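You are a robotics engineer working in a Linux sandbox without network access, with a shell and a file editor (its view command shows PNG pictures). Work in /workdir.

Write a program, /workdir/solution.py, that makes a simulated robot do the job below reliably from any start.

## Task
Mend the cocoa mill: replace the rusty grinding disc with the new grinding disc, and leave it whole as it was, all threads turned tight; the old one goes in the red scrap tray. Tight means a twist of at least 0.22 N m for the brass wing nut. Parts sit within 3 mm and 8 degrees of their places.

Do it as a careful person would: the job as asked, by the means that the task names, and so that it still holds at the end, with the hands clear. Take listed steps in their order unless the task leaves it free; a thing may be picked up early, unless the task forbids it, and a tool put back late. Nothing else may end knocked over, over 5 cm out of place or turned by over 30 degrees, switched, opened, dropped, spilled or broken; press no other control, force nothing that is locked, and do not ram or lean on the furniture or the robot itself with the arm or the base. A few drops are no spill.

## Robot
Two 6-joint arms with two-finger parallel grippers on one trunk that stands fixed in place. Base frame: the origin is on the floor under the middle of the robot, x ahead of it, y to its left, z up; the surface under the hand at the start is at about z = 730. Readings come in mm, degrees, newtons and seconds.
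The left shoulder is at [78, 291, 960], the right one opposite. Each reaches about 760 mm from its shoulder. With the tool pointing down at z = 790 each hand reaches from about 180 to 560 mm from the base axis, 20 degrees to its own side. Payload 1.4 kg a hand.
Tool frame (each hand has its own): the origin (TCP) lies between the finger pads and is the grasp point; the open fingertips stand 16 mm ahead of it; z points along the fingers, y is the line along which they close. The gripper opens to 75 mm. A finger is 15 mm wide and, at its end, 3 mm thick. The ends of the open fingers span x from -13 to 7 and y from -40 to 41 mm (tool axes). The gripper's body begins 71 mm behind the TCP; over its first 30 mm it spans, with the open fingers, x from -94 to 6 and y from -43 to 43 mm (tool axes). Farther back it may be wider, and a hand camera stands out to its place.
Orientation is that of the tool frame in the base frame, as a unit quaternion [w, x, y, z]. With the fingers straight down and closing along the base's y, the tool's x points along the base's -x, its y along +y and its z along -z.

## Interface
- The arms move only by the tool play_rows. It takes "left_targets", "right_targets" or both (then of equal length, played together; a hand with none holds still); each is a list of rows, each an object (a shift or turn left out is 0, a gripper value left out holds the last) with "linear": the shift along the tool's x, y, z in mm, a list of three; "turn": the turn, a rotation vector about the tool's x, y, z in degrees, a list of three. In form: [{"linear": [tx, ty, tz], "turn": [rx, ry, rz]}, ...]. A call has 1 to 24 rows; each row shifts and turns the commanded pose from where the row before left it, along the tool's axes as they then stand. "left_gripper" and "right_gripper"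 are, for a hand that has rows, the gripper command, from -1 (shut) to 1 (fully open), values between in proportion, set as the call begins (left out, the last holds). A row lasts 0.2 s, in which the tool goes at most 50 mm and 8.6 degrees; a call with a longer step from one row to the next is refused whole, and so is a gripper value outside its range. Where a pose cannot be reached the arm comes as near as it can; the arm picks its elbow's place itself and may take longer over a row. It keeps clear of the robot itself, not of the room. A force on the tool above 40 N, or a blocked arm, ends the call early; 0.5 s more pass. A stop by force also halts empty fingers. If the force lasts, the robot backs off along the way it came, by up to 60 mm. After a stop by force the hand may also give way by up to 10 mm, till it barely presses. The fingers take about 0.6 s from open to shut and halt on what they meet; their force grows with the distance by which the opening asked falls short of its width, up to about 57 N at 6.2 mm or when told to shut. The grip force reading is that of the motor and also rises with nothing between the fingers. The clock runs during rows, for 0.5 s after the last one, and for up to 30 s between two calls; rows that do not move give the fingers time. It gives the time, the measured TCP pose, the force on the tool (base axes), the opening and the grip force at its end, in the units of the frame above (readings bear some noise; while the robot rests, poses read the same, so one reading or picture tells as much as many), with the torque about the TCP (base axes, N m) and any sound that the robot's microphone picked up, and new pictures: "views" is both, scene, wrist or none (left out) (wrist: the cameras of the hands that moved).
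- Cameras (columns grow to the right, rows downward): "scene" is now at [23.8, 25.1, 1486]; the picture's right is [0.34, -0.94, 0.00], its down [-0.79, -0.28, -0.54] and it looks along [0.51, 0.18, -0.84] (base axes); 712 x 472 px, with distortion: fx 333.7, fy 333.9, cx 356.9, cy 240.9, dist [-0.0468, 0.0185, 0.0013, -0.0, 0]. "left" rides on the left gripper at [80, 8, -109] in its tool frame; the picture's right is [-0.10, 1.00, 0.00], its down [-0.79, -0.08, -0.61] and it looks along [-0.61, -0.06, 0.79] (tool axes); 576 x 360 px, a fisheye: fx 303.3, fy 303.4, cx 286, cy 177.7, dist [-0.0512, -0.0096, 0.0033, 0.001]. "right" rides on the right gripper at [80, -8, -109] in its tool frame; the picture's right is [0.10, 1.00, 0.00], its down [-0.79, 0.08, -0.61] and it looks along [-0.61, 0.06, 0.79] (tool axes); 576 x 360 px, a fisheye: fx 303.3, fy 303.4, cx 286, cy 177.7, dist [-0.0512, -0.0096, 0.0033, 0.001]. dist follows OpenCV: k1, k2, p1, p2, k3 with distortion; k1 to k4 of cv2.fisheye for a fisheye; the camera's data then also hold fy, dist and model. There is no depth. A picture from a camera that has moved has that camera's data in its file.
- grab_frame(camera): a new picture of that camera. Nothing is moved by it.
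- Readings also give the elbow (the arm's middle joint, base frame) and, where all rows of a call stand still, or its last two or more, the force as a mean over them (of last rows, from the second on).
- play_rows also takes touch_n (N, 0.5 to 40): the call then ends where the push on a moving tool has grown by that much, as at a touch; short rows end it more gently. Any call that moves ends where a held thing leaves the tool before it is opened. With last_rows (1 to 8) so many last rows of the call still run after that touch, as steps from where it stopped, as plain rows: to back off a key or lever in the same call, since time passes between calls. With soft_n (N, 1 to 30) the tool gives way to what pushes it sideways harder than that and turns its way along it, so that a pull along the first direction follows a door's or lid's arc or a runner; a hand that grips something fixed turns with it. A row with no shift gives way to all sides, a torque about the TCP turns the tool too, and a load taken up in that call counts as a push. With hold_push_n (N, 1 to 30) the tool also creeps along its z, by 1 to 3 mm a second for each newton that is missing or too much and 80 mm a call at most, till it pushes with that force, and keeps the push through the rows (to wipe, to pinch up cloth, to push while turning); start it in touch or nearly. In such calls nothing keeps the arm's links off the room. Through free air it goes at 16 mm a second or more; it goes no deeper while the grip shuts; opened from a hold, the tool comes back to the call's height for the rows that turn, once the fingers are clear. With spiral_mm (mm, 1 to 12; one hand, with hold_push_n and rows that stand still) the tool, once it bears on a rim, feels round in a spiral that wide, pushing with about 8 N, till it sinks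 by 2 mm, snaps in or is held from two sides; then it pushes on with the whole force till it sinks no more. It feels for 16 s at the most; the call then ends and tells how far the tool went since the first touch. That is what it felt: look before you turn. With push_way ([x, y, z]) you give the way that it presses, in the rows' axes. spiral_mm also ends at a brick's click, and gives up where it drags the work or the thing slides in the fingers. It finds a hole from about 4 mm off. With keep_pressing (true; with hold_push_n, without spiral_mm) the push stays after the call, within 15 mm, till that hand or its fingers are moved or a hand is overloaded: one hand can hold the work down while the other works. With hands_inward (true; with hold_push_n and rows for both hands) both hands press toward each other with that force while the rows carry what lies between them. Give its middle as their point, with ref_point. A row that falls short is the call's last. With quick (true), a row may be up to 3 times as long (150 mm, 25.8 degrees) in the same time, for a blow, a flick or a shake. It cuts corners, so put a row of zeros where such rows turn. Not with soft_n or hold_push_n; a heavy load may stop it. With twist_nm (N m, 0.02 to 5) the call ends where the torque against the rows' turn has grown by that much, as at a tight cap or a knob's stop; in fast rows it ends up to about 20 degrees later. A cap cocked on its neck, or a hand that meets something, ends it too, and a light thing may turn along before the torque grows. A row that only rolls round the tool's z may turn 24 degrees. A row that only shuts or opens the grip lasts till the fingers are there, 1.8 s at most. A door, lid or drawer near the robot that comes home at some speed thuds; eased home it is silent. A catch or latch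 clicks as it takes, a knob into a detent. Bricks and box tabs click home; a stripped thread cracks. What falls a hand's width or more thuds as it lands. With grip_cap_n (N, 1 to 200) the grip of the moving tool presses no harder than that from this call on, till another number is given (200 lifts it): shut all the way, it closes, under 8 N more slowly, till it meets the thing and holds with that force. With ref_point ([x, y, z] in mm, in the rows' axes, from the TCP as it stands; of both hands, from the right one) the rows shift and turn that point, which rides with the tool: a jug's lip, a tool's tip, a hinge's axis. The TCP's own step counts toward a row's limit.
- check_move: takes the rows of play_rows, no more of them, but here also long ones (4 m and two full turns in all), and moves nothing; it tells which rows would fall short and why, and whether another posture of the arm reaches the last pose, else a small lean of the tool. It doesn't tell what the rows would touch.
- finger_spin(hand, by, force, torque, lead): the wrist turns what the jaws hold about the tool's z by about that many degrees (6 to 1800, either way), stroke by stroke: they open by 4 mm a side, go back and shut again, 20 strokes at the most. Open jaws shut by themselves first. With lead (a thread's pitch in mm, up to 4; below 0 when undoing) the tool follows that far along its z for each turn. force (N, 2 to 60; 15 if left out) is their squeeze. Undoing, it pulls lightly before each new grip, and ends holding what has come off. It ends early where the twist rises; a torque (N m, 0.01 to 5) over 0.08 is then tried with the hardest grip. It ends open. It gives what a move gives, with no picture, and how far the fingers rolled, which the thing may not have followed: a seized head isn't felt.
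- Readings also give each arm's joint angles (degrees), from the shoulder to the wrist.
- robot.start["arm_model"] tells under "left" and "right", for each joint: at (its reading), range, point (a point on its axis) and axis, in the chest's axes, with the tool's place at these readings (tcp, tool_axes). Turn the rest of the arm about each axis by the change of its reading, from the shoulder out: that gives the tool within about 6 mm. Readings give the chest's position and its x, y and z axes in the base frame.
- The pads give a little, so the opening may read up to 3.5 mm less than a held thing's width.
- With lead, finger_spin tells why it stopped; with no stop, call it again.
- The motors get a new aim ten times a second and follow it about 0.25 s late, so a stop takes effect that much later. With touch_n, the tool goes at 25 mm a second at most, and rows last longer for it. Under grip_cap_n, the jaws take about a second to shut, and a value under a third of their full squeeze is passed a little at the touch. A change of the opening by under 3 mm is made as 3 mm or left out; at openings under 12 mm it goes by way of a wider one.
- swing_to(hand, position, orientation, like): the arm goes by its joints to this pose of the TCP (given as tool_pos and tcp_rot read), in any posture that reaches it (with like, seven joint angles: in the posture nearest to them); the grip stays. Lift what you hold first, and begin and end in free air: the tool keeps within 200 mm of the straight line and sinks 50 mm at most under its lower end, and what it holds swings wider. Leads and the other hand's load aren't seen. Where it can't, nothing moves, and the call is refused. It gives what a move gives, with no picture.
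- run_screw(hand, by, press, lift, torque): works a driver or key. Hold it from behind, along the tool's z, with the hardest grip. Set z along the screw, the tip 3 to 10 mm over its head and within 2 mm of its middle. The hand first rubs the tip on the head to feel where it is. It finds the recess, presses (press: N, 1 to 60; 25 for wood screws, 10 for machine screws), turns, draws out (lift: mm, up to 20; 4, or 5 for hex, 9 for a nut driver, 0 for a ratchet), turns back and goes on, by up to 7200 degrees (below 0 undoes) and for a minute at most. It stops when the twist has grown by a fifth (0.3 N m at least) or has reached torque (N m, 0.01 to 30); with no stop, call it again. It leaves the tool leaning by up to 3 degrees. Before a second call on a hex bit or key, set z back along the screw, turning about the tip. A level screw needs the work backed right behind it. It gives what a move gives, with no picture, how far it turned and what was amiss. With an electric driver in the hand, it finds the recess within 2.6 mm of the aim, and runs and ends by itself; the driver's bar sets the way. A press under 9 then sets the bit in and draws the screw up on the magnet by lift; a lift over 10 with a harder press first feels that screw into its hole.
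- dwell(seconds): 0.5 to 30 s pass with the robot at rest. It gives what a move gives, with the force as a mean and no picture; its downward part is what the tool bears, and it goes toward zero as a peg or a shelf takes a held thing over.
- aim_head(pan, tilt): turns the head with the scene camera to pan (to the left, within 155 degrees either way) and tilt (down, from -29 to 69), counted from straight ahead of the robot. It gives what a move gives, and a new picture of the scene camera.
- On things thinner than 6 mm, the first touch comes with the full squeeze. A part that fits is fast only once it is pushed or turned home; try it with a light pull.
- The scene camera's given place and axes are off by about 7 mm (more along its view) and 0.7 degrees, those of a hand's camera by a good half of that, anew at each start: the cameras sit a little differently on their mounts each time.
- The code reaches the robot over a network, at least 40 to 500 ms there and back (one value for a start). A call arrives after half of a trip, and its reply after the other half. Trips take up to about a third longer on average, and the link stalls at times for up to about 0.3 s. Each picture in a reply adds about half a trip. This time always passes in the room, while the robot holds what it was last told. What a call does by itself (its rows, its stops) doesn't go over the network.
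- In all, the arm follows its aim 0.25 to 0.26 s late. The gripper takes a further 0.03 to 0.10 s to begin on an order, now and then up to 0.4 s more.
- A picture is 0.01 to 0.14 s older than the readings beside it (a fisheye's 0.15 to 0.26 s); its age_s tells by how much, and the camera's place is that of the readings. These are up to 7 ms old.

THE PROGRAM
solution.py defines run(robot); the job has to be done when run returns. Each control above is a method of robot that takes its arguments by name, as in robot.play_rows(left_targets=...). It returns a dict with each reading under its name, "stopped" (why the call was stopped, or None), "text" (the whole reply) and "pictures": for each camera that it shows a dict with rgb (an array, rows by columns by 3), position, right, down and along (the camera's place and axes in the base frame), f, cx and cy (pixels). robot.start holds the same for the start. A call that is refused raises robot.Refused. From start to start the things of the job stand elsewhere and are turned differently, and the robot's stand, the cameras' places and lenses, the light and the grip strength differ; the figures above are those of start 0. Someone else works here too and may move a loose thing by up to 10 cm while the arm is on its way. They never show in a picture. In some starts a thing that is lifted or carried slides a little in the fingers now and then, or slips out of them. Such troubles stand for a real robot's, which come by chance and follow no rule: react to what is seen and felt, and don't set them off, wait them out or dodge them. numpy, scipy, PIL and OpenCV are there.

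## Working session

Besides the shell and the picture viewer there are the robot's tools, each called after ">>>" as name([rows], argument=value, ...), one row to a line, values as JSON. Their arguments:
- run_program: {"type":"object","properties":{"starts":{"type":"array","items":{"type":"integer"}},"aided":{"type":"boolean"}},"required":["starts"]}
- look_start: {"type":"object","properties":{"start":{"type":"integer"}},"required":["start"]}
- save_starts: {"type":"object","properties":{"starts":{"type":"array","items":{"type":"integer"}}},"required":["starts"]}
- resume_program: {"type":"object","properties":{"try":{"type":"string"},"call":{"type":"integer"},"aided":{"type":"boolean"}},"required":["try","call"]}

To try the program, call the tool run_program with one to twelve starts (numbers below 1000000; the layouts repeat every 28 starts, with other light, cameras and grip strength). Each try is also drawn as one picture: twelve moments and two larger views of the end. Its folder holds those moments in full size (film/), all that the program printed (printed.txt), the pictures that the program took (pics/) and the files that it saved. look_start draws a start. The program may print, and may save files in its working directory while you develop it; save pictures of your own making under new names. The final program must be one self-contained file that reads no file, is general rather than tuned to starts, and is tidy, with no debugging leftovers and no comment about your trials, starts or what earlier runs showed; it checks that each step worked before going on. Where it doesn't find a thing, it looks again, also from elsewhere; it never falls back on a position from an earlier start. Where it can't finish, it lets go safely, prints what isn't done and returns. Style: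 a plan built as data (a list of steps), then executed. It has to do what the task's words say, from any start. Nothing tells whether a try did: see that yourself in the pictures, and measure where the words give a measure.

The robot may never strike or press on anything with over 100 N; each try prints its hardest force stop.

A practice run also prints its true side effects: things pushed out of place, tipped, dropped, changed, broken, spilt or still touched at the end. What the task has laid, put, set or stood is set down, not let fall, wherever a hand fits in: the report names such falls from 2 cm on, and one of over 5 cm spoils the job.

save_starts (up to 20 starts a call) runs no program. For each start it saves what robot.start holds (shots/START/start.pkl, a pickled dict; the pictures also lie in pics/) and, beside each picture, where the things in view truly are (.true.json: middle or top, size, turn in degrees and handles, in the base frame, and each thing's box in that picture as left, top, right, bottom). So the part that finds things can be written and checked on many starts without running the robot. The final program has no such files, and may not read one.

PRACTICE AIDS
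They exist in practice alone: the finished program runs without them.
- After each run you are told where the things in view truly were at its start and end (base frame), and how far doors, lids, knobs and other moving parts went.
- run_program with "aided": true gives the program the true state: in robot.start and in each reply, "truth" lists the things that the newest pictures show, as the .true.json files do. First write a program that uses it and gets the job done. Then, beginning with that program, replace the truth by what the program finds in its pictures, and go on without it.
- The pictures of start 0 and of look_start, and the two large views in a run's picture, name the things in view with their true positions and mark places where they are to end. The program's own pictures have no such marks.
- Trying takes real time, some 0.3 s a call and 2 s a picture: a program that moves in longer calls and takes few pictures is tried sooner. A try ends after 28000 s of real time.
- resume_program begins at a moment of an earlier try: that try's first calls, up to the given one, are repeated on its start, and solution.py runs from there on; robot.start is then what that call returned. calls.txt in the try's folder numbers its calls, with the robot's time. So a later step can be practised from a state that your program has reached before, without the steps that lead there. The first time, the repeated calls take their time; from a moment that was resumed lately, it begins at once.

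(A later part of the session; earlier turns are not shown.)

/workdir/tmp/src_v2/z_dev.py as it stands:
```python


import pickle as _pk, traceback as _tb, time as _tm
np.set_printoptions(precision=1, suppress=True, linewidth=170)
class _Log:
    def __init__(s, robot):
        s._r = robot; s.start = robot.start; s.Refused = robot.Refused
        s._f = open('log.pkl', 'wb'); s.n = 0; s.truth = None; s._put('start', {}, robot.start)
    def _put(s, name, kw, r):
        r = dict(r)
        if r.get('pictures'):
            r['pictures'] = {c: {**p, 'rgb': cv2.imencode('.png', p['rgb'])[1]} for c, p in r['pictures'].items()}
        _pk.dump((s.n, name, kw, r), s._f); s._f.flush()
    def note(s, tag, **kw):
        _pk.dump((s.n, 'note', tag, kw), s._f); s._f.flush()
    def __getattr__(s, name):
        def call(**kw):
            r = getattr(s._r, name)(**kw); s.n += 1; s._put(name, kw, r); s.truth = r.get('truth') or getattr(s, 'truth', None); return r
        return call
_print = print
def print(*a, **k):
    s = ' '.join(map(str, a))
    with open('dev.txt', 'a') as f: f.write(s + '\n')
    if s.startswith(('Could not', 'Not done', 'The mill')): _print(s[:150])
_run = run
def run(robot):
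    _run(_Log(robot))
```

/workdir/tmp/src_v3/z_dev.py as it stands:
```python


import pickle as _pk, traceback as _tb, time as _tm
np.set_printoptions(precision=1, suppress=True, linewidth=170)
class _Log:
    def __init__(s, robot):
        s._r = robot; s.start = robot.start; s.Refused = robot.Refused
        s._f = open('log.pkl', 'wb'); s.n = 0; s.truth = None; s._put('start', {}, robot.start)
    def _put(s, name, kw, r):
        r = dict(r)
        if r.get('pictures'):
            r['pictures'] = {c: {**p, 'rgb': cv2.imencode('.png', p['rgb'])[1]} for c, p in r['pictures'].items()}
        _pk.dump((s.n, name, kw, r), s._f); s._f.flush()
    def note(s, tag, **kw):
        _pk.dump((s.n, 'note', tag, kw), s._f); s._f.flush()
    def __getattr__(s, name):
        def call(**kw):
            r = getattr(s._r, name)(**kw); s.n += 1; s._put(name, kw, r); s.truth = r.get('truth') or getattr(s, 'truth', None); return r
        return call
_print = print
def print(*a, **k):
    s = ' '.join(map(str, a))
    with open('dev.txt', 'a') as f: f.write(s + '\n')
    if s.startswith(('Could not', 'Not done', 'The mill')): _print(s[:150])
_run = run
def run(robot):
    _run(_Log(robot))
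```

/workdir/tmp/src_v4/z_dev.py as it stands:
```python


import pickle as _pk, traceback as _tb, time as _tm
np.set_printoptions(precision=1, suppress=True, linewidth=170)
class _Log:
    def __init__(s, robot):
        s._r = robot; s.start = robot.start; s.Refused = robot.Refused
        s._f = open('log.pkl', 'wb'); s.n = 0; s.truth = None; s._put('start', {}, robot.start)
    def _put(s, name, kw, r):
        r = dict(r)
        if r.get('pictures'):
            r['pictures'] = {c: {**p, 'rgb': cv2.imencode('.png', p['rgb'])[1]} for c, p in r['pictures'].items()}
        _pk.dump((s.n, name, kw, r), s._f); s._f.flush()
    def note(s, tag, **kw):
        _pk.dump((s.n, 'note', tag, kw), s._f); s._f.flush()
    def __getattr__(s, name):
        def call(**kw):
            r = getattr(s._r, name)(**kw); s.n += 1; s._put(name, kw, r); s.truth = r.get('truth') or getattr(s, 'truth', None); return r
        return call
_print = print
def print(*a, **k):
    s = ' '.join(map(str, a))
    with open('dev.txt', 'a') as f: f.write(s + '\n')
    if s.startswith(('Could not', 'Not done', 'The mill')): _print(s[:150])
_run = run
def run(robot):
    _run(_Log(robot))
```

>>> run_program(starts=[15,16,17,18,19,20], aided=true)

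```text
start 15: the program ran to its end; ended at 1980 s after 1021 calls; force stops 0; side effects: none; picture: runs/030_start15/film.png
truly, at the start (base frame, mm): new grinding disc middle [330.0, -93.0, 742.0], turned -131.0 degrees; mill bridge middle [440.0, 11.0, 819.0], turned -90.0 degrees; brass wing nut middle [440.0, 75.0, 830.0], turned -90.0 degrees; brass wing nut middle [440.0, -53.0, 830.0], turned -90.0 degrees; rusty grinding disc middle [440.0, 11.0, 788.0], turned -90.0 degrees; red scrap tray top [440.0, 186.0, 734.0], turned -90.0 degrees; quince paste middle [340.0, -219.0, 739.0], turned 174.0 degrees; red scrap tray middle [440.0, 186.0, 741.0], turned -90.0 degrees; pink gift box left inner wall middle [370.0, -296.0, 731.0], turned to 0.0 degrees (shut 90.0, open 0.0); amaranth bar middle [480.0, -229.0, 739.0], turned -173.0 degrees; pink gift box left wall top middle [370.0, -324.0, 731.0], turned to 0.0 degrees (shut 90.0, open 0.0); pink gift box left front ear middle [292.0, -357.0, 731.0], turned to -0.0 degrees (shut 90.0, open 0.0); pink gift box left outer wall middle [370.0, -352.0, 731.0], turned to -0.0 degrees (shut 90.0, open 0.0); pink gift box left back ear middle [448.0, -357.0, 731.0], turned to 0.0 degrees (shut 90.0, open 0.0); pink gift box left lid wing middle [530.0, -367.0, 731.0], turned to 0.0 degrees (shut 90.0, open 0.0); pink gift box front wall middle [291.0, -464.0, 731.0], turned to 0.0 degrees (shut 90.0, open 0.0)
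truly, at the end (base frame, mm): new grinding disc middle [440.0, 11.0, 788.0], turned -175.0 degrees; mill bridge middle [440.0, 11.0, 819.0], turned -90.0 degrees; brass wing nut middle [440.0, 75.0, 830.0], turned 20.0 degrees; brass wing nut middle [440.0, -53.0, 830.0], turned -102.0 degrees; rusty grinding disc middle [439.0, 180.0, 746.0], turned -47.0 degrees; red scrap tray top [440.0, 186.0, 734.0], turned -90.0 degrees; pink gift box left front ear middle [292.0, -357.0, 731.0], turned to -0.0 degrees (shut 90.0, open 0.0); pink gift box front wall middle [291.0, -464.0, 731.0], turned to 0.0 degrees (shut 90.0, open 0.0); pink gift box left outer wall middle [370.0, -352.0, 731.0], turned to -0.0 degrees (shut 90.0, open 0.0); pink gift box middle [370.0, -464.0, 731.0], turned -90.0 degrees; pink gift box left wall top middle [370.0, -324.0, 731.0], turned to 0.0 degrees (shut 90.0, open 0.0); pink gift box left inner wall middle [370.0, -296.0, 731.0], turned to 0.0 degrees (shut 90.0, open 0.0); pink gift box right front ear middle [292.0, -571.0, 731.0], turned to -0.0 degrees (shut 90.0, open 0.0); quince paste middle [340.0, -219.0, 739.0], turned 174.0 degrees; pink gift box left back ear middle [448.0, -357.0, 731.0], turned to 0.0 degrees (shut 90.0, open 0.0); pink gift box right outer wall middle [370.0, -576.0, 731.0], turned to -0.0 degrees (shut 90.0, open 0.0)
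truly, parts that move: pink gift box left inner wall turns from 90 (shut) to 0 (open) degrees: 0 at the start, 0 to 0 on the way, 0 at the end; pink gift box left wall top turns from 90 (shut) to 0 (open) degrees: 0 at the start, 0 to 0 on the way, 0 at the end; pink gift box left front ear turns from 90 (shut) to 0 (open) degrees: -0 at the start, -0 to -0 on the way, -0 at the end; pink gift box left outer wall turns from 90 (shut) to 0 (open) degrees: -0 at the start, -0 to -0 on the way, -0 at the end; pink gift box left back ear turns from 90 (shut) to 0 (open) degrees: 0 at the start, 0 to 0 on the way, 0 at the end; pink gift box left lid wing turns from 90 (shut) to 0 (open) degrees: 0 at the start, 0 to 0 on the way, 0 at the end; pink gift box front wall turns from 90 (shut) to 0 (open) degrees: 0 at the start, 0 to 0 on the way, 0 at the end; pink gift box right front ear turns from 90 (shut) to 0 (open) degrees: -0 at the start, -0 to -0 on the way, -0 at the end
Could not put the rusty disc in the scrap tray: stopped in row 12 (left hand): the held thing left the tool; the commanded pose is now the measured on
Could not put the new disc on the spindle: stopped in row 7 (right hand): the held thing left the tool; the commanded pose is now the measured one
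Could not put the new disc on the spindle: there is no place for the new disc
The mill is mended.

start 16: the program ran to its end; ended at 1973 s after 930 calls; force stops 0; side effects: none; picture: runs/030_start16/film.png
truly, at the start (base frame, mm): new grinding disc middle [572.0, -167.0, 742.0], turned -77.0 degrees; mill bridge middle [440.0, -39.0, 819.0], turned -90.0 degrees; brass wing nut middle [440.0, 25.0, 830.0], turned -90.0 degrees; brass wing nut middle [440.0, -103.0, 830.0], turned -90.0 degrees; rusty grinding disc middle [440.0, -39.0, 788.0], turned -90.0 degrees; red scrap tray top [440.0, 136.0, 734.0], turned -90.0 degrees; quince paste middle [340.0, -269.0, 739.0], turned 174.0 degrees; red scrap tray middle [440.0, 136.0, 741.0], turned -90.0 degrees; pink gift box left inner wall middle [370.0, -346.0, 731.0], turned to 0.0 degrees (shut 90.0, open 0.0); amaranth bar middle [480.0, -279.0, 739.0], turned -173.0 degrees; pink gift box left wall top middle [370.0, -374.0, 731.0], turned to 0.0 degrees (shut 90.0, open 0.0); pink gift box left front ear middle [292.0, -407.0, 731.0], turned to -0.0 degrees (shut 90.0, open 0.0); pink gift box left outer wall middle [370.0, -402.0, 731.0], turned to -0.0 degrees (shut 90.0, open 0.0); pink gift box left back ear middle [448.0, -407.0, 731.0], turned to 0.0 degrees (shut 90.0, open 0.0); pink gift box left lid wing middle [530.0, -417.0, 731.0], turned to 0.0 degrees (shut 90.0, open 0.0); pink gift box front wall middle [291.0, -514.0, 731.0], turned to 0.0 degrees (shut 90.0, open 0.0)
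truly, at the end (base frame, mm): new grinding disc middle [440.0, -39.0, 788.0], turned -88.0 degrees; mill bridge middle [440.0, -40.0, 819.0], turned -90.0 degrees; brass wing nut middle [440.0, 25.0, 830.0], turned 10.0 degrees; brass wing nut middle [440.0, -103.0, 830.0], turned 73.0 degrees; rusty grinding disc middle [442.0, 138.0, 746.0], turned -73.0 degrees; red scrap tray top [440.0, 136.0, 734.0], turned -90.0 degrees; pink gift box left front ear middle [292.0, -407.0, 731.0], turned to -0.0 degrees (shut 90.0, open 0.0); pink gift box left outer wall middle [370.0, -402.0, 731.0], turned to -0.0 degrees (shut 90.0, open 0.0); pink gift box left wall top middle [370.0, -374.0, 731.0], turned to 0.0 degrees (shut 90.0, open 0.0); pink gift box front wall middle [291.0, -514.0, 731.0], turned to 0.0 degrees (shut 90.0, open 0.0); pink gift box left inner wall middle [370.0, -346.0, 731.0], turned to 0.0 degrees (shut 90.0, open 0.0); quince paste middle [340.0, -269.0, 739.0], turned 174.0 degrees; pink gift box middle [370.0, -514.0, 731.0], turned -90.0 degrees; pink gift box left back ear middle [448.0, -407.0, 731.0], turned to 0.0 degrees (shut 90.0, open 0.0); pink gift box back wall middle [449.0, -514.0, 731.0], turned to -0.0 degrees (shut 90.0, open 0.0); pink gift box right front ear middle [292.0, -621.0, 731.0], turned to -0.0 degrees (shut 90.0, open 0.0)
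truly, parts that move: pink gift box left inner wall turns from 90 (shut) to 0 (open) degrees: 0 at the start, 0 to 0 on the way, 0 at the end; pink gift box left wall top turns from 90 (shut) to 0 (open) degrees: 0 at the start, 0 to 0 on the way, 0 at the end; pink gift box left front ear turns from 90 (shut) to 0 (open) degrees: -0 at the start, -0 to -0 on the way, -0 at the end; pink gift box left outer wall turns from 90 (shut) to 0 (open) degrees: -0 at the start, -0 to -0 on the way, -0 at the end; pink gift box left back ear turns from 90 (shut) to 0 (open) degrees: 0 at the start, 0 to 0 on the way, 0 at the end; pink gift box left lid wing turns from 90 (shut) to 0 (open) degrees: 0 at the start, 0 to 0 on the way, 0 at the end; pink gift box front wall turns from 90 (shut) to 0 (open) degrees: 0 at the start, 0 to 0 on the way, 0 at the end; pink gift box right front ear turns from 90 (shut) to 0 (open) degrees: -0 at the start, -0 to -0 on the way, -0 at the end
Could not screw on the first wing nut: a pose is out of reach
The mill is mended.

start 17: the program ran to its end; ended at 1994 s after 862 calls; force stops 0; side effects: none; picture: runs/030_start17/film.png
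truly, at the start (base frame, mm): new grinding disc middle [579.0, -180.0, 742.0], turned -171.0 degrees; mill bridge middle [440.0, 11.0, 819.0], turned -90.0 degrees; brass wing nut middle [440.0, 75.0, 830.0], turned -90.0 degrees; brass wing nut middle [440.0, -53.0, 830.0], turned -90.0 degrees; rusty grinding disc middle [440.0, 11.0, 788.0], turned -90.0 degrees; red scrap tray top [440.0, 186.0, 734.0], turned -90.0 degrees; quince paste middle [340.0, -219.0, 739.0], turned 174.0 degrees; red scrap tray middle [440.0, 186.0, 741.0], turned -90.0 degrees; pink gift box left inner wall middle [370.0, -296.0, 731.0], turned to 0.0 degrees (shut 90.0, open 0.0); amaranth bar middle [480.0, -229.0, 739.0], turned -173.0 degrees; pink gift box left wall top middle [370.0, -324.0, 731.0], turned to 0.0 degrees (shut 90.0, open 0.0); pink gift box left front ear middle [292.0, -357.0, 731.0], turned to -0.0 degrees (shut 90.0, open 0.0); pink gift box left outer wall middle [370.0, -352.0, 731.0], turned to -0.0 degrees (shut 90.0, open 0.0); pink gift box left back ear middle [448.0, -357.0, 731.0], turned to 0.0 degrees (shut 90.0, open 0.0); pink gift box left lid wing middle [530.0, -367.0, 731.0], turned to 0.0 degrees (shut 90.0, open 0.0); pink gift box front wall middle [291.0, -464.0, 731.0], turned to 0.0 degrees (shut 90.0, open 0.0)
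truly, at the end (base frame, mm): new grinding disc middle [440.0, 11.0, 788.0], turned -95.0 degrees; mill bridge middle [440.0, 11.0, 819.0], turned -90.0 degrees; brass wing nut middle [440.0, 75.0, 830.0], turned 11.0 degrees; brass wing nut middle [440.0, -53.0, 830.0], turned -114.0 degrees; rusty grinding disc middle [444.0, 184.0, 746.0], turned -69.0 degrees; red scrap tray top [440.0, 186.0, 734.0], turned -90.0 degrees; pink gift box left front ear middle [292.0, -357.0, 731.0], turned to -0.0 degrees (shut 90.0, open 0.0); pink gift box front wall middle [291.0, -464.0, 731.0], turned to 0.0 degrees (shut 90.0, open 0.0); pink gift box left outer wall middle [370.0, -352.0, 731.0], turned to -0.0 degrees (shut 90.0, open 0.0); pink gift box left wall top middle [370.0, -324.0, 731.0], turned to 0.0 degrees (shut 90.0, open 0.0); pink gift box middle [370.0, -464.0, 731.0], turned -90.0 degrees; pink gift box left inner wall middle [370.0, -296.0, 731.0], turned to 0.0 degrees (shut 90.0, open 0.0); quince paste middle [340.0, -219.0, 739.0], turned 174.0 degrees; pink gift box right front ear middle [292.0, -571.0, 731.0], turned to -0.0 degrees (shut 90.0, open 0.0); pink gift box left back ear middle [448.0, -357.0, 731.0], turned to 0.0 degrees (shut 90.0, open 0.0); pink gift box back wall middle [450.0, -464.0, 731.0], turned to -0.0 degrees (shut 90.0, open 0.0)
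truly, parts that move: pink gift box left inner wall turns from 90 (shut) to 0 (open) degrees: 0 at the start, 0 to 0 on the way, 0 at the end; pink gift box left wall top turns from 90 (shut) to 0 (open) degrees: 0 at the start, 0 to 0 on the way, 0 at the end; pink gift box left front ear turns from 90 (shut) to 0 (open) degrees: -0 at the start, -0 to -0 on the way, -0 at the end; pink gift box left outer wall turns from 90 (shut) to 0 (open) degrees: -0 at the start, -0 to -0 on the way, -0 at the end; pink gift box left back ear turns from 90 (shut) to 0 (open) degrees: 0 at the start, 0 to 0 on the way, 0 at the end; pink gift box left lid wing turns from 90 (shut) to 0 (open) degrees: 0 at the start, 0 to 0 on the way, 0 at the end; pink gift box front wall turns from 90 (shut) to 0 (open) degrees: 0 at the start, 0 to 0 on the way, 0 at the end; pink gift box right front ear turns from 90 (shut) to 0 (open) degrees: -0 at the start, -0 to -0 on the way, -0 at the end
The mill is mended.

start 18: the program ran to its end; ended at 1755 s after 863 calls; force stops 0; side effects: none; picture: runs/030_start18/film.png
truly, at the start (base frame, mm): new grinding disc middle [536.0, -9.0, 742.0], turned 66.0 degrees; mill bridge middle [390.0, 61.0, 819.0], turned -90.0 degrees; brass wing nut middle [390.0, 125.0, 830.0], turned -90.0 degrees; brass wing nut middle [390.0, -3.0, 830.0], turned -90.0 degrees; rusty grinding disc middle [390.0, 61.0, 788.0], turned -90.0 degrees; red scrap tray top [390.0, 236.0, 734.0], turned -90.0 degrees; pink gift box middle [320.0, -414.0, 731.0], turned -90.0 degrees; pink gift box front wall middle [241.0, -414.0, 731.0], turned to 0.0 degrees (shut 90.0, open 0.0); pink gift box right front ear middle [242.0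, -521.0, 731.0], turned to -0.0 degrees (shut 90.0, open 0.0); pink gift box right outer wall middle [320.0, -526.0, 731.0], turned to -0.0 degrees (shut 90.0, open 0.0); pink gift box back wall middle [400.0, -414.0, 731.0], turned to -0.0 degrees (shut 90.0, open 0.0); red scrap tray middle [390.0, 236.0, 741.0], turned -90.0 degrees; pink gift box left front ear middle [242.0, -307.0, 731.0], turned to -0.0 degrees (shut 90.0, open 0.0); pink gift box left outer wall middle [320.0, -302.0, 731.0], turned to -0.0 degrees (shut 90.0, open 0.0); pink gift box right wall top middle [320.0, -554.0, 731.0], turned to 0.0 degrees (shut 90.0, open 0.0); pink gift box right back ear middle [398.0, -521.0, 731.0], turned to 0.0 degrees (shut 90.0, open 0.0)
truly, at the end (base frame, mm): new grinding disc middle [390.0, 61.0, 788.0], turned 91.0 degrees; mill bridge middle [390.0, 61.0, 819.0], turned -91.0 degrees; brass wing nut middle [390.0, 125.0, 830.0], turned 23.0 degrees; brass wing nut middle [390.0, -3.0, 830.0], turned 3.0 degrees; rusty grinding disc middle [391.0, 233.0, 746.0], turned -66.0 degrees; red scrap tray top [390.0, 236.0, 734.0], turned -90.0 degrees; pink gift box front wall middle [241.0, -414.0, 731.0], turned to 0.0 degrees (shut 90.0, open 0.0); pink gift box middle [320.0, -414.0, 731.0], turned -90.0 degrees; pink gift box left front ear middle [242.0, -307.0, 731.0], turned to -0.0 degrees (shut 90.0, open 0.0); pink gift box left outer wall middle [320.0, -302.0, 731.0], turned to -0.0 degrees (shut 90.0, open 0.0); pink gift box right front ear middle [242.0, -521.0, 731.0], turned to -0.0 degrees (shut 90.0, open 0.0); pink gift box left wall top middle [320.0, -274.0, 731.0], turned to 0.0 degrees (shut 90.0, open 0.0); pink gift box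 right outer wall middle [320.0, -526.0, 731.0], turned to -0.0 degrees (shut 90.0, open 0.0); pink gift box back wall middle [400.0, -414.0, 731.0], turned to -0.0 degrees (shut 90.0, open 0.0); pink gift box left inner wall middle [320.0, -246.0, 731.0], turned to 0.0 degrees (shut 90.0, open 0.0); pink gift box right wall top middle [320.0, -554.0, 731.0], turned to 0.0 degrees (shut 90.0, open 0.0)
truly, parts that move: pink gift box front wall turns from 90 (shut) to 0 (open) degrees: 0 at the start, 0 to 0 on the way, 0 at the end; pink gift box right front ear turns from 90 (shut) to 0 (open) degrees: -0 at the start, -0 to -0 on the way, -0 at the end; pink gift box right outer wall turns from 90 (shut) to 0 (open) degrees: -0 at the start, -0 to -0 on the way, -0 at the end; pink gift box back wall turns from 90 (shut) to 0 (open) degrees: -0 at the start, -0 to -0 on the way, -0 at the end; pink gift box left front ear turns from 90 (shut) to 0 (open) degrees: -0 at the start, -0 to -0 on the way, -0 at the end; pink gift box left outer wall turns from 90 (shut) to 0 (open) degrees: -0 at the start, -0 to -0 on the way, -0 at the end; pink gift box right wall top turns from 90 (shut) to 0 (open) degrees: 0 at the start, 0 to 0 on the way, 0 at the end; pink gift box right back ear turns from 90 (shut) to 0 (open) degrees: 0 at the start, 0 to 0 on the way, 0 at the end
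The mill is mended.

start 19: the program ran to its end; ended at 1688 s after 860 calls; force stops 0; side effects: none; picture: runs/030_start19/film.png
truly, at the start (base frame, mm): new grinding disc middle [530.0, -136.0, 742.0], turned 143.0 degrees; mill bridge middle [390.0, -89.0, 819.0], turned -90.0 degrees; brass wing nut middle [390.0, -25.0, 830.0], turned -90.0 degrees; brass wing nut middle [390.0, -153.0, 830.0], turned -90.0 degrees; rusty grinding disc middle [390.0, -89.0, 788.0], turned -90.0 degrees; red scrap tray top [390.0, 86.0, 734.0], turned -90.0 degrees; red scrap tray middle [390.0, 86.0, 741.0], turned -90.0 degrees; quince paste middle [290.0, -319.0, 739.0], turned 174.0 degrees; amaranth bar middle [430.0, -329.0, 739.0], turned -173.0 degrees; pink gift box left inner wall middle [320.0, -396.0, 731.0], turned to 0.0 degrees (shut 90.0, open 0.0); pink gift box left wall top middle [320.0, -424.0, 731.0], turned to 0.0 degrees (shut 90.0, open 0.0); pink gift box left outer wall middle [320.0, -452.0, 731.0], turned to -0.0 degrees (shut 90.0, open 0.0); pink gift box left front ear middle [242.0, -457.0, 731.0], turned to -0.0 degrees (shut 90.0, open 0.0); pink gift box left back ear middle [398.0, -457.0, 731.0], turned to 0.0 degrees (shut 90.0, open 0.0); pink gift box left lid wing middle [480.0, -467.0, 731.0], turned to 0.0 degrees (shut 90.0, open 0.0)
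truly, at the end (base frame, mm): new grinding disc middle [390.0, -89.0, 788.0], turned -176.0 degrees; mill bridge middle [390.0, -89.0, 819.0], turned -90.0 degrees; brass wing nut middle [390.0, -25.0, 830.0], turned -97.0 degrees; brass wing nut middle [390.0, -153.0, 830.0], turned 41.0 degrees; rusty grinding disc middle [390.0, 88.0, 746.0], turned -72.0 degrees; red scrap tray top [390.0, 86.0, 734.0], turned -90.0 degrees; pink gift box left front ear middle [242.0, -457.0, 731.0], turned to -0.0 degrees (shut 90.0, open 0.0); pink gift box left inner wall middle [320.0, -396.0, 731.0], turned to 0.0 degrees (shut 90.0, open 0.0); pink gift box left wall top middle [320.0, -424.0, 731.0], turned to 0.0 degrees (shut 90.0, open 0.0); quince paste middle [290.0, -319.0, 739.0], turned 174.0 degrees; pink gift box left outer wall middle [320.0, -452.0, 731.0], turned to -0.0 degrees (shut 90.0, open 0.0); pink gift box left back ear middle [398.0, -457.0, 731.0], turned to 0.0 degrees (shut 90.0, open 0.0); pink gift box front wall middle [241.0, -564.0, 731.0], turned to 0.0 degrees (shut 90.0, open 0.0); pink gift box middle [320.0, -564.0, 731.0], turned -90.0 degrees; amaranth bar middle [430.0, -329.0, 739.0], turned -173.0 degrees; pink gift box back wall middle [399.0, -564.0, 731.0], turned to -0.0 degrees (shut 90.0, open 0.0)
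truly, parts that move: pink gift box left inner wall turns from 90 (shut) to 0 (open) degrees: 0 at the start, 0 to 0 on the way, 0 at the end; pink gift box left wall top turns from 90 (shut) to 0 (open) degrees: 0 at the start, 0 to 0 on the way, 0 at the end; pink gift box left outer wall turns from 90 (shut) to 0 (open) degrees: -0 at the start, -0 to -0 on the way, -0 at the end; pink gift box left front ear turns from 90 (shut) to 0 (open) degrees: -0 at the start, -0 to -0 on the way, -0 at the end; pink gift box left back ear turns from 90 (shut) to 0 (open) degrees: 0 at the start, 0 to 0 on the way, 0 at the end; pink gift box left lid wing turns from 90 (shut) to 0 (open) degrees: 0 at the start, 0 to 0 on the way, 0 at the end; pink gift box front wall turns from 90 (shut) to 0 (open) degrees: 0 at the start, 0 to 0 on the way, 0 at the end; pink gift box back wall turns from 90 (shut) to 0 (open) degrees: -0 at the start, -0 to -0 on the way, -0 at the end
The mill is mended.

start 20: the program ran to its end; ended at 1778 s after 886 calls; force stops 0; side effects: none; picture: runs/030_start20/film.png
truly, at the start (base frame, mm): new grinding disc middle [528.0, -118.0, 742.0], turned 83.0 degrees; mill bridge middle [390.0, 11.0, 819.0], turned -90.0 degrees; brass wing nut middle [390.0, 75.0, 830.0], turned -90.0 degrees; brass wing nut middle [390.0, -53.0, 830.0], turned -90.0 degrees; rusty grinding disc middle [390.0, 11.0, 788.0], turned -90.0 degrees; red scrap tray top [390.0, 186.0, 734.0], turned -90.0 degrees; quince paste middle [290.0, -219.0, 739.0], turned 174.0 degrees; red scrap tray middle [390.0, 186.0, 741.0], turned -90.0 degrees; amaranth bar middle [430.0, -229.0, 739.0], turned -173.0 degrees; pink gift box left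 inner wall middle [320.0, -296.0, 731.0], turned to 0.0 degrees (shut 90.0, open 0.0); pink gift box left wall top middle [320.0, -324.0, 731.0], turned to 0.0 degrees (shut 90.0, open 0.0); pink gift box left outer wall middle [320.0, -352.0, 731.0], turned to -0.0 degrees (shut 90.0, open 0.0); pink gift box left front ear middle [242.0, -357.0, 731.0], turned to -0.0 degrees (shut 90.0, open 0.0); pink gift box left back ear middle [398.0, -357.0, 731.0], turned to 0.0 degrees (shut 90.0, open 0.0); pink gift box left lid wing middle [480.0, -367.0, 731.0], turned to 0.0 degrees (shut 90.0, open 0.0); pink gift box middle [320.0, -464.0, 731.0], turned -90.0 degrees
truly, at the end (base frame, mm): new grinding disc middle [390.0, 11.0, 788.0], turned 94.0 degrees; mill bridge middle [390.0, 11.0, 819.0], turned 90.0 degrees; brass wing nut middle [390.0, 75.0, 830.0], turned 12.0 degrees; brass wing nut middle [390.0, -53.0, 830.0], turned -4.0 degrees; rusty grinding disc middle [391.0, 188.0, 746.0], turned -68.0 degrees; red scrap tray top [390.0, 186.0, 734.0], turned -90.0 degrees; pink gift box left front ear middle [242.0, -357.0, 731.0], turned to -0.0 degrees (shut 90.0, open 0.0); pink gift box front wall middle [241.0, -464.0, 731.0], turned to 0.0 degrees (shut 90.0, open 0.0); pink gift box left outer wall middle [320.0, -352.0, 731.0], turned to -0.0 degrees (shut 90.0, open 0.0); pink gift box middle [320.0, -464.0, 731.0], turned -90.0 degrees; pink gift box left wall top middle [320.0, -324.0, 731.0], turned to 0.0 degrees (shut 90.0, open 0.0); pink gift box left inner wall middle [320.0, -296.0, 731.0], turned to 0.0 degrees (shut 90.0, open 0.0); pink gift box left back ear middle [398.0, -357.0, 731.0], turned to 0.0 degrees (shut 90.0, open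 0.0); pink gift box back wall middle [400.0, -464.0, 731.0], turned to -0.0 degrees (shut 90.0, open 0.0); pink gift box right front ear middle [242.0, -571.0, 731.0], turned to -0.0 degrees (shut 90.0, open 0.0); quince paste middle [290.0, -219.0, 739.0], turned 174.0 degrees
truly, parts that move: pink gift box left inner wall turns from 90 (shut) to 0 (open) degrees: 0 at the start, 0 to 0 on the way, 0 at the end; pink gift box left wall top turns from 90 (shut) to 0 (open) degrees: 0 at the start, 0 to 0 on the way, 0 at the end; pink gift box left outer wall turns from 90 (shut) to 0 (open) degrees: -0 at the start, -0 to -0 on the way, -0 at the end; pink gift box left front ear turns from 90 (shut) to 0 (open) degrees: -0 at the start, -0 to -0 on the way, -0 at the end; pink gift box left back ear turns from 90 (shut) to 0 (open) degrees: 0 at the start, 0 to 0 on the way, 0 at the end; pink gift box left lid wing turns from 90 (shut) to 0 (open) degrees: 0 at the start, 0 to 0 on the way, 0 at the end; pink gift box front wall turns from 90 (shut) to 0 (open) degrees: 0 at the start, 0 to 0 on the way, 0 at the end; pink gift box back wall turns from 90 (shut) to 0 (open) degrees: -0 at the start, -0 to -0 on the way, -0 at the end
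The mill is mended.
```

```bash
cd /workdir; cp -r src tmp/src_v4; sed -n '/step 4/,/step 6/p' runs/030_start15/dev.txt | grep -v "review\|twist\|pull\|  stop" | cut -c1-150; echo; sed -n '/step 7/,/step 8/p' runs/030_start16/dev.txt | grep -v "review\|twist\|  stop" | cut -c1-150; grep -h "bears" runs/030*/dev.txt runs/024*/dev.txt| awk '{printf $9" "}'
```

```text
== step 4 put the rusty disc in the scrap tray call 332
 take 339 rusty disc left swivel 0 lean 10 [467.7  16.7 776. ] 
Could not put the rusty disc in the scrap tray: stopped in row 12 (left hand): the held thing left the tool; the commanded pose is now the measured on
   at call 353
  hunt 364 rusty disc [473.4  13.2 833. ] | 1.10 0.60 6216 0.45 [458.3  21.1 787.5] tilt 18 True
 take 372 rusty disc left swivel -27 lean 10 [458.3  21.1 787.5] askew 18
 lowered rusty disc [ 0.6 -1.6  2.7] [ 0.5 -1.6  8.7] tilt 0 lean 1
== step 5 put the new disc on the spindle call 405
 take 412 new disc right swivel 0 lean 10 [355.9 -87.2 730. ] 
Could not put the new disc on the spindle: stopped in row 7 (right hand): the held thing left the tool; the commanded pose is now the measured one
   at call 429
  hunt 440 new disc [392.1 -55.6 815.1] | 1.25 0.75 4017 0.46 [375.8 -65.  742.9] tilt 10 True
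 take 447 new disc right swivel -0 lean 10 [375.8 -65.  742.9] askew 10
Could not put the new disc on the spindle: there is no place for the new disc
   at call 462
 lowered new disc [3.2 3.1 1.6] [ 3.   2.9 11.6] tilt 0 lean 2
 take 488 new disc right swivel 0 lean 17 [ 579.3 -119.4  730. ] 
  524 offered [-0.1 -0.3 53.9] tilt [ 0.1 -0. ] yaw -145.6 F [ 0.4 -0.3 -0.9] Tz -0.04
  525 turned [-0.2 -0.4 53.7] tilt [ 0. -0.] yaw -145.8 F [ 0.4 -0.3 -0.9] Tz -0.04
  529 home [-0.3 -0.2 46.9] tilt [ 0.2 -0.1] yaw -145.8 F [ 0.1 -1.3  8.6] Tz 0.03
== step 6 put the bridge back call 533

== step 7 screw on the first wing nut call 498
 take 505 first wing nut left swivel -2 lean 10 [318.2  -6.8 730. ] 
  531 offered [-0.9 64.9 96.6] tilt [ 0.3 -0.2] yaw 54.9 F [ 2.5 -1.9  7.7] Tz -0.08
  pull 535 foot 95.3 rise 2.0
Could not screw on the first wing nut: a pose is out of reach
   at call 541
== step 8 screw on the second wing nut call 698
0.39 0.34 0.33 0.34 0.35 0.33 0.39 0.38 0.35 0.33 0.36 0.33 0.34 0.34 0.39 0.33 0.33 0.35 0.36 0.33 0.33 0.35 0.33 0.34 0.33 0.38 0.33 
```

```bash
cd /workdir && ls src && wc -l src/[a-w]_*.py && cat build.sh && cat res.sh
```

```text
a_geo.py
b_cam.py
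c_shape.py
d_fit.py
e_models.py
f_arm.py
g_view.py
h_bench.py
i_job.py
w_run.py
x1.py
x10.py
x11.py
x2.py
x3.py
x4.py
x5.py
x6.py
x7.py
x8.py
x9.py
xdev.py
y_dev.py
z_dev.py
  100 src/a_geo.py
   54 src/b_cam.py
  100 src/c_shape.py
  136 src/d_fit.py
   67 src/e_models.py
  208 src/f_arm.py
  168 src/g_view.py
  541 src/h_bench.py
  495 src/i_job.py
   47 src/w_run.py
 1916 total
# build.sh [settings]: dev build
(cat src/[a-w]_*.py | sed 's/^    job = Job(robot)$/    job = job if SNAP else Job(robot)/'; cat src/y_dev.py; echo "$1"; cat $2 src/z_dev.py) > solution.py; python3 -m py_compile solution.py
# res.sh RUN START CALL [settings] [extra file]
d=/workdir/runs/$(printf %03d $1)_start$2
sh build.sh "SNAP='$d/snap_$3.pkl'; $4" $5; basename $d
```

```bash
cd /workdir && cat src/f_arm.py src/w_run.py
```

```text
DOWN = np.diag([-1.0, 1.0, -1.0])
PINCH = np.array([-3.0, 0.0, 6.0])   # the point between the pads, near their ends, where things are held
FINGERTIP = np.array([[5.7, 0.0, 14.6], [-6.3, 0.0, 14.6]])   # its two corners
FULL_OPENING = 75.0
STIFFNESS = np.array([1.4, 1.4, 1.4, 0.17, 0.17, 0.17])   # of the joints, N m per degree
SPREAD = np.array([1.2, 1.2, 1.2, 3, 3, 3, 10, 10, 5])   # by how much the joints and the shoulder's place may be off
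LOWERING = np.array([0, 1, 1, -1, 0, 0])   # the way in which the joints turn as the hand comes down


def hand_at(point, yaw, lean=10.0):
    """The tool's pose with the pinch at a point, the camera looking toward yaw and the fingers leaning that way."""
    R = rot((0, 0, yaw)) @ rot((0, -lean, 0)) @ DOWN
    return pose(np.asarray(point) - R @ PINCH, R)


def raised(T, height):
    return pose(UP * height) @ T


def over(T, height):
    """The tool's pose drawn back upward, square to the line along which it closes."""
    return pose(height * unit(UP - T[:3, 1] * T[2, 1])) @ T


def turned(T, centre, angle):
    """The pose after a turn about the upright through centre."""
    return pose(centre, (0, 0, angle)) @ pose(-np.asarray(centre)) @ T


def heading(T):
    """The yaw of a tool's pose, as in hand_at, or of a part's pose."""
    return np.degrees(np.arctan2(-T[0, 1], T[1, 1]))


class Trouble(Exception):
    """A step went wrong."""


class Arm:
    """One arm. Poses are true ones: the motors' offsets, friction and sag are made up for here."""

    def __init__(self, robot, side):
        self.robot, self.side = robot, side
        self.chain = Chain(robot.start, side)
        self.friction = np.array([0.35, 1.1, 1.1, 0.7, 0.55, 0.7])   # degrees by which a moving joint trails
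        self.offsets, self.bias, self.lead = np.zeros((3, 6))
        self.shift = np.zeros(3)    # of the robot's frame against that of the things
        self.holds, self.load, self.hold_seen = None, 0.0, False
        self.checked = None     # the pose at which a picture last showed where the hand is
        self.idle_twists = []   # what the wrist's torque read while it turned a loose nut
        self.take(robot.start)
        self.aim, self.goal = self.read, self.pose
        picture = robot.start["pictures"][side]
        self.lens = Lens(picture)
        self.lensdata = np.r_[self.lens.focal, self.lens.centre, self.lens.dist]  #dev
        self.mount = search(Photo(picture, self.lens), fingers(self.width), inv(camera_pose(picture)) @ self.read,
                            doubt(np.eye(4), (2.5, 2.5, 4.5), 0.25)).pose

    def take(self, reply):
        """Note the readings of a reply."""
        w, x, y, z = reply[self.side + "_tcp_rot"]
        self.read = pose(reply[self.side + "_tool_pos"], Rotation.from_quat([x, y, z, w]).as_matrix())
        self.motors = self.chain.solve(self.read, np.array(reply[self.side + "_joint angles"])[Chain.USED])[0]
        self.width = reply[self.side + "_width"]
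        self.force = np.array(reply[self.side + "_contact_force"])
        self.torque = np.array(reply[self.side + "_wrist_torque"])

    @property
    def pose(self):
        return pose(self.shift) @ self.chain.forward(self.motors + self.offsets)[0]

    @property
    def pinch(self):
        return apply(self.pose, PINCH)

    @property
    def miss(self):
        """How far the pinch is from where it was last sent."""
        return self.pinch - apply(self.goal, PINCH)

    def seen_at(self, T):
        """Take T for the tool's true pose, and the least errors that explain it for the true ones."""
        miss, errors = self.goal @ inv(self.pose), np.r_[self.offsets, self.shift]
        for _ in range(4):
            gap, J = self.chain.gap(pose(-errors[6:]) @ T, self.motors + errors[:6])
            J = np.hstack([J, np.eye(6, 3)])
            errors = SPREAD * (np.linalg.pinv(J * SPREAD) @ (gap + J @ errors))
        self.offsets, self.shift = errors[:6], errors[6:]
        self.goal, self.checked = miss @ self.pose, T

    def joints(self, T, guess=None):
        """The true joint angles for a pose, and how many degrees they stay within their limits."""
        guess = self.motors + self.offsets if guess is None else guess
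        return self.chain.solve(pose(-self.shift) @ T, guess, self.offsets)

    def unsure(self):
        """A measure of how far the pose may be off; it grows with the way since the last picture."""
        if self.checked is None:
            return 1.8
        way = inv(self.checked) @ self.pose
        return min(1.0, 0.5 + np.linalg.norm(way[:3, 3]) / 200 + np.linalg.norm(rotvec(way[:3, :3])) / 200)

    def bearing(self, point):
        return np.degrees(np.arctan2(*(point[:2] - self.chain.base[:2])[::-1]))

    def swivel(self, T):
        """How far the hand is turned from looking away from the shoulder."""
        return wrap(heading(T) - self.bearing(apply(T, PINCH)))

    def room(self, T):
        """How many degrees the joints would stay within their limits at this pose."""
        turn = self.chain.axes[0, 2]
        q, margin = self.joints(T, [turn * self.bearing(T[:3, 3]), 35, 80, 60, 90, -turn * self.swivel(T)])
        return min(margin, (q[2] - 20) / 2)

    def rows(self, aims):
        steps = [inv(a) @ b for a, b in zip([self.aim, *aims], aims)]
        return {self.side + "_targets": [{"linear": s[:3, 3].tolist(), "turn": rotvec(s[:3, :3]).tolist()}
                                         for s in steps]}

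    def reaches(self, poses):
        """Whether the robot itself finds the way through these poses free."""
        try:
            return "short" not in self.robot.check_move(**self.rows([pose(-self.shift) @ T for T in poses]))["text"]
        except self.robot.Refused:
            return False

    def play(self, aims, opening=None, **options):
        """Send the motors' aims as rows; a stop or a fall short of them is trouble."""
        aims = self.within_row_limits(aims, 3 if options.get("quick") else 1)
        if opening is not None:
            options[self.side + "_gripper"] = 2 * opening / FULL_OPENING - 1
        for first in range(0, len(aims), 24):
            reply = self.robot.play_rows(**self.rows(aims[first:first + 24]), **options)
            self.aim = aims[:first + 24][-1]
            self.take(reply)
            if reply["stopped"] or "out of reach" in reply["text"]:
                self.aim, self.goal, self.lead = self.read, self.pose, np.zeros(6)
                raise Trouble(reply["stopped"] or "the arm could not reach a pose")

    def within_row_limits(self, aims, scale):
        out = []
        for last, aim in zip([self.aim, *aims], aims):
            shift, spin = aim[:3, 3] - last[:3, 3], rotvec(aim[:3, :3] @ last[:3, :3].T)
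            n = int(max(np.linalg.norm(shift) / 48, np.linalg.norm(spin) / 8.4) / scale) + 1
            out += [pose(last[:3, 3] + shift * t, rot(spin * t) @ last[:3, :3]) for t in np.arange(1, n + 1) / n]
        return out

    def aim_for(self, q, lead):
        """The motors' aims that bring the joints to q, with the load, when they arrive from the side of lead."""
        T, points, axes = self.chain.forward(q)
        sag = np.cross(axes, apply(T, PINCH) - points)[:, 2] / 1000 * self.load / STIFFNESS
        return q - self.offsets + self.bias + sag + lead * self.friction

    def move(self, *poses, pace=25.0, turn_pace=7.0, rest=1, free=True, **options):
        """Carry the pinch along straight lines through the poses; in free air, learn how the joints trail."""
        q, room = self.joints(self.goal)
        aims, last, lead, run = [], self.goal, self.lead, np.zeros(6)
        for T in poses:
            a, b, spin = apply(last, PINCH), apply(T, PINCH), rotvec(T[:3, :3] @ last[:3, :3].T)
            n = int(max(np.linalg.norm(b - a) / pace, np.linalg.norm(spin) / turn_pace)) + 1
            for t in np.arange(1, n + 1) / n:
                R = rot(spin * t) @ last[:3, :3]
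                ahead, margin = self.joints(pose(a + (b - a) * t - R @ PINCH, R), q)
                if margin < min(-8, room - 5):
                    raise Trouble("a pose is out of reach")
                lead = np.clip(lead + (ahead - q) / 0.2, -1, 1)
                run = np.where(run * (ahead - q) > 0, run, 0) + ahead - q
                q = ahead
                aims.append(self.chain.forward(self.aim_for(q, lead))[0])
            last = T
        self.goal, self.lead = last, lead
        self.play(aims + aims[-1:] * rest, **options)
        if free:
            lack = np.where(np.abs(run) > 1.5, q - self.offsets - self.motors, 0).clip(-1.5, 1.5)
            self.bias = self.bias + 0.4 * lack
            self.friction = (self.friction + 0.15 * lead * lack).clip(0.1, 2.0)

    def trim(self, T, depth=0.0):
        """Back off and come down on a pose anew, aiming off by what was lacking, and go on by depth.

        Every joint arrives from its own side and on the move, so that it trails alike each time."""
        now = self.chain.solve(self.aim, self.motors)[0]
        q = self.joints(self.goal)[0]
        self.bias = self.bias + now - self.aim_for(q, self.lead) + 0.7 * (q - self.offsets - self.motors)
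        self.goal, self.lead = raised(T, -depth), np.where(LOWERING, LOWERING, np.where(self.lead < 0, -1, 1))
        q = self.joints(T, q)[0]
        down = self.joints(raised(T, -1), q)[0] - q
        aim, run_up = self.aim_for(q, self.lead), -self.lead * (2 * self.friction + 0.9)
        back = aim - 6 * down + run_up
        path = [np.where(LOWERING, back, now)] * 2 + [back - run_up * t for t in (0, 0, 0.4, 0.8, 1)]
        path += [aim + down * s for s in np.linspace(-4, depth, int(depth / 2) + 3)]
        self.play([self.chain.forward(q)[0] for q in path + path[-1:]])

    def grip(self, opening, rows=4):
        self.play([self.aim] * rows, opening)

    def swing(self, T):
        """Go to a pose in free air; the motors' aim is known exactly afterwards."""
        T = pose(-self.shift) @ T
        x, y, z, w = Rotation.from_matrix(T[:3, :3]).as_quat()
        reply = self.robot.swing_to(hand=self.side, position=T[:3, 3].tolist(), orientation=[w, x, y, z],
                                    like=np.insert(self.motors, 2, 0).tolist())
        self.take(reply)
        self.aim = self.read if reply["stopped"] else T
        self.goal, self.bias, self.lead = self.pose, np.zeros(6), np.zeros(6)


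PLAN = [
    ("find the mill, the scrap tray and the new disc", Job.survey),
    ("take off the first wing nut", Job.take_off_nut, 0),
    ("take off the second wing nut", Job.take_off_nut, 1),
    ("take off the bridge", Job.take_off_bridge),
    ("put the rusty disc in the scrap tray", Job.scrap_old_disc),
    ("put the new disc on the spindle", Job.fit_new_disc),
    ("put the bridge back", Job.fit_bridge),
    ("screw on the first wing nut", Job.fit_nut, 0),
    ("screw on the second wing nut", Job.fit_nut, 1),
    ("check that the first wing nut is still tight", Job.fit_nut, 0),
    ("draw back and look the work over", Job.stand_clear),
]
ATTEMPTS = 10


def succeeds(robot, words, action, *arguments):
    try:
        action(*arguments)
        return True
    except (Trouble, robot.Refused) as trouble:
        print(f"Could not {words}: {trouble}")
        print('   at call', robot.n); _tb.print_exc(limit=-4, file=_sys.stdout) if VERBOSE else 0  #dev
        return False


def run(robot):
    if SNAP: job, first = restore(robot, SNAP)  #dev
    else: first = 0  #dev
    job = Job(robot)
    for number, (words, step, *arguments) in enumerate(PLAN):
        if number < first: continue  #dev
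        snapshot(job, number)  #dev
        if number >= LAST: return  #dev
        for attempt in range(ATTEMPTS):
            ready = attempt == 0 or succeeds(robot, "get ready again", job.recover)
            if ready and succeeds(robot, words, step, job, *arguments):
                break
            if STOP: return snapshot(job, number)  #dev
        else:
            for arm in job.bench.arms:
                succeeds(robot, "let go", job.hands.abandon, arm)
            print("Not done:", "; ".join(later[0] for later in PLAN[number:]))
            return
    print("The mill is mended.")
```

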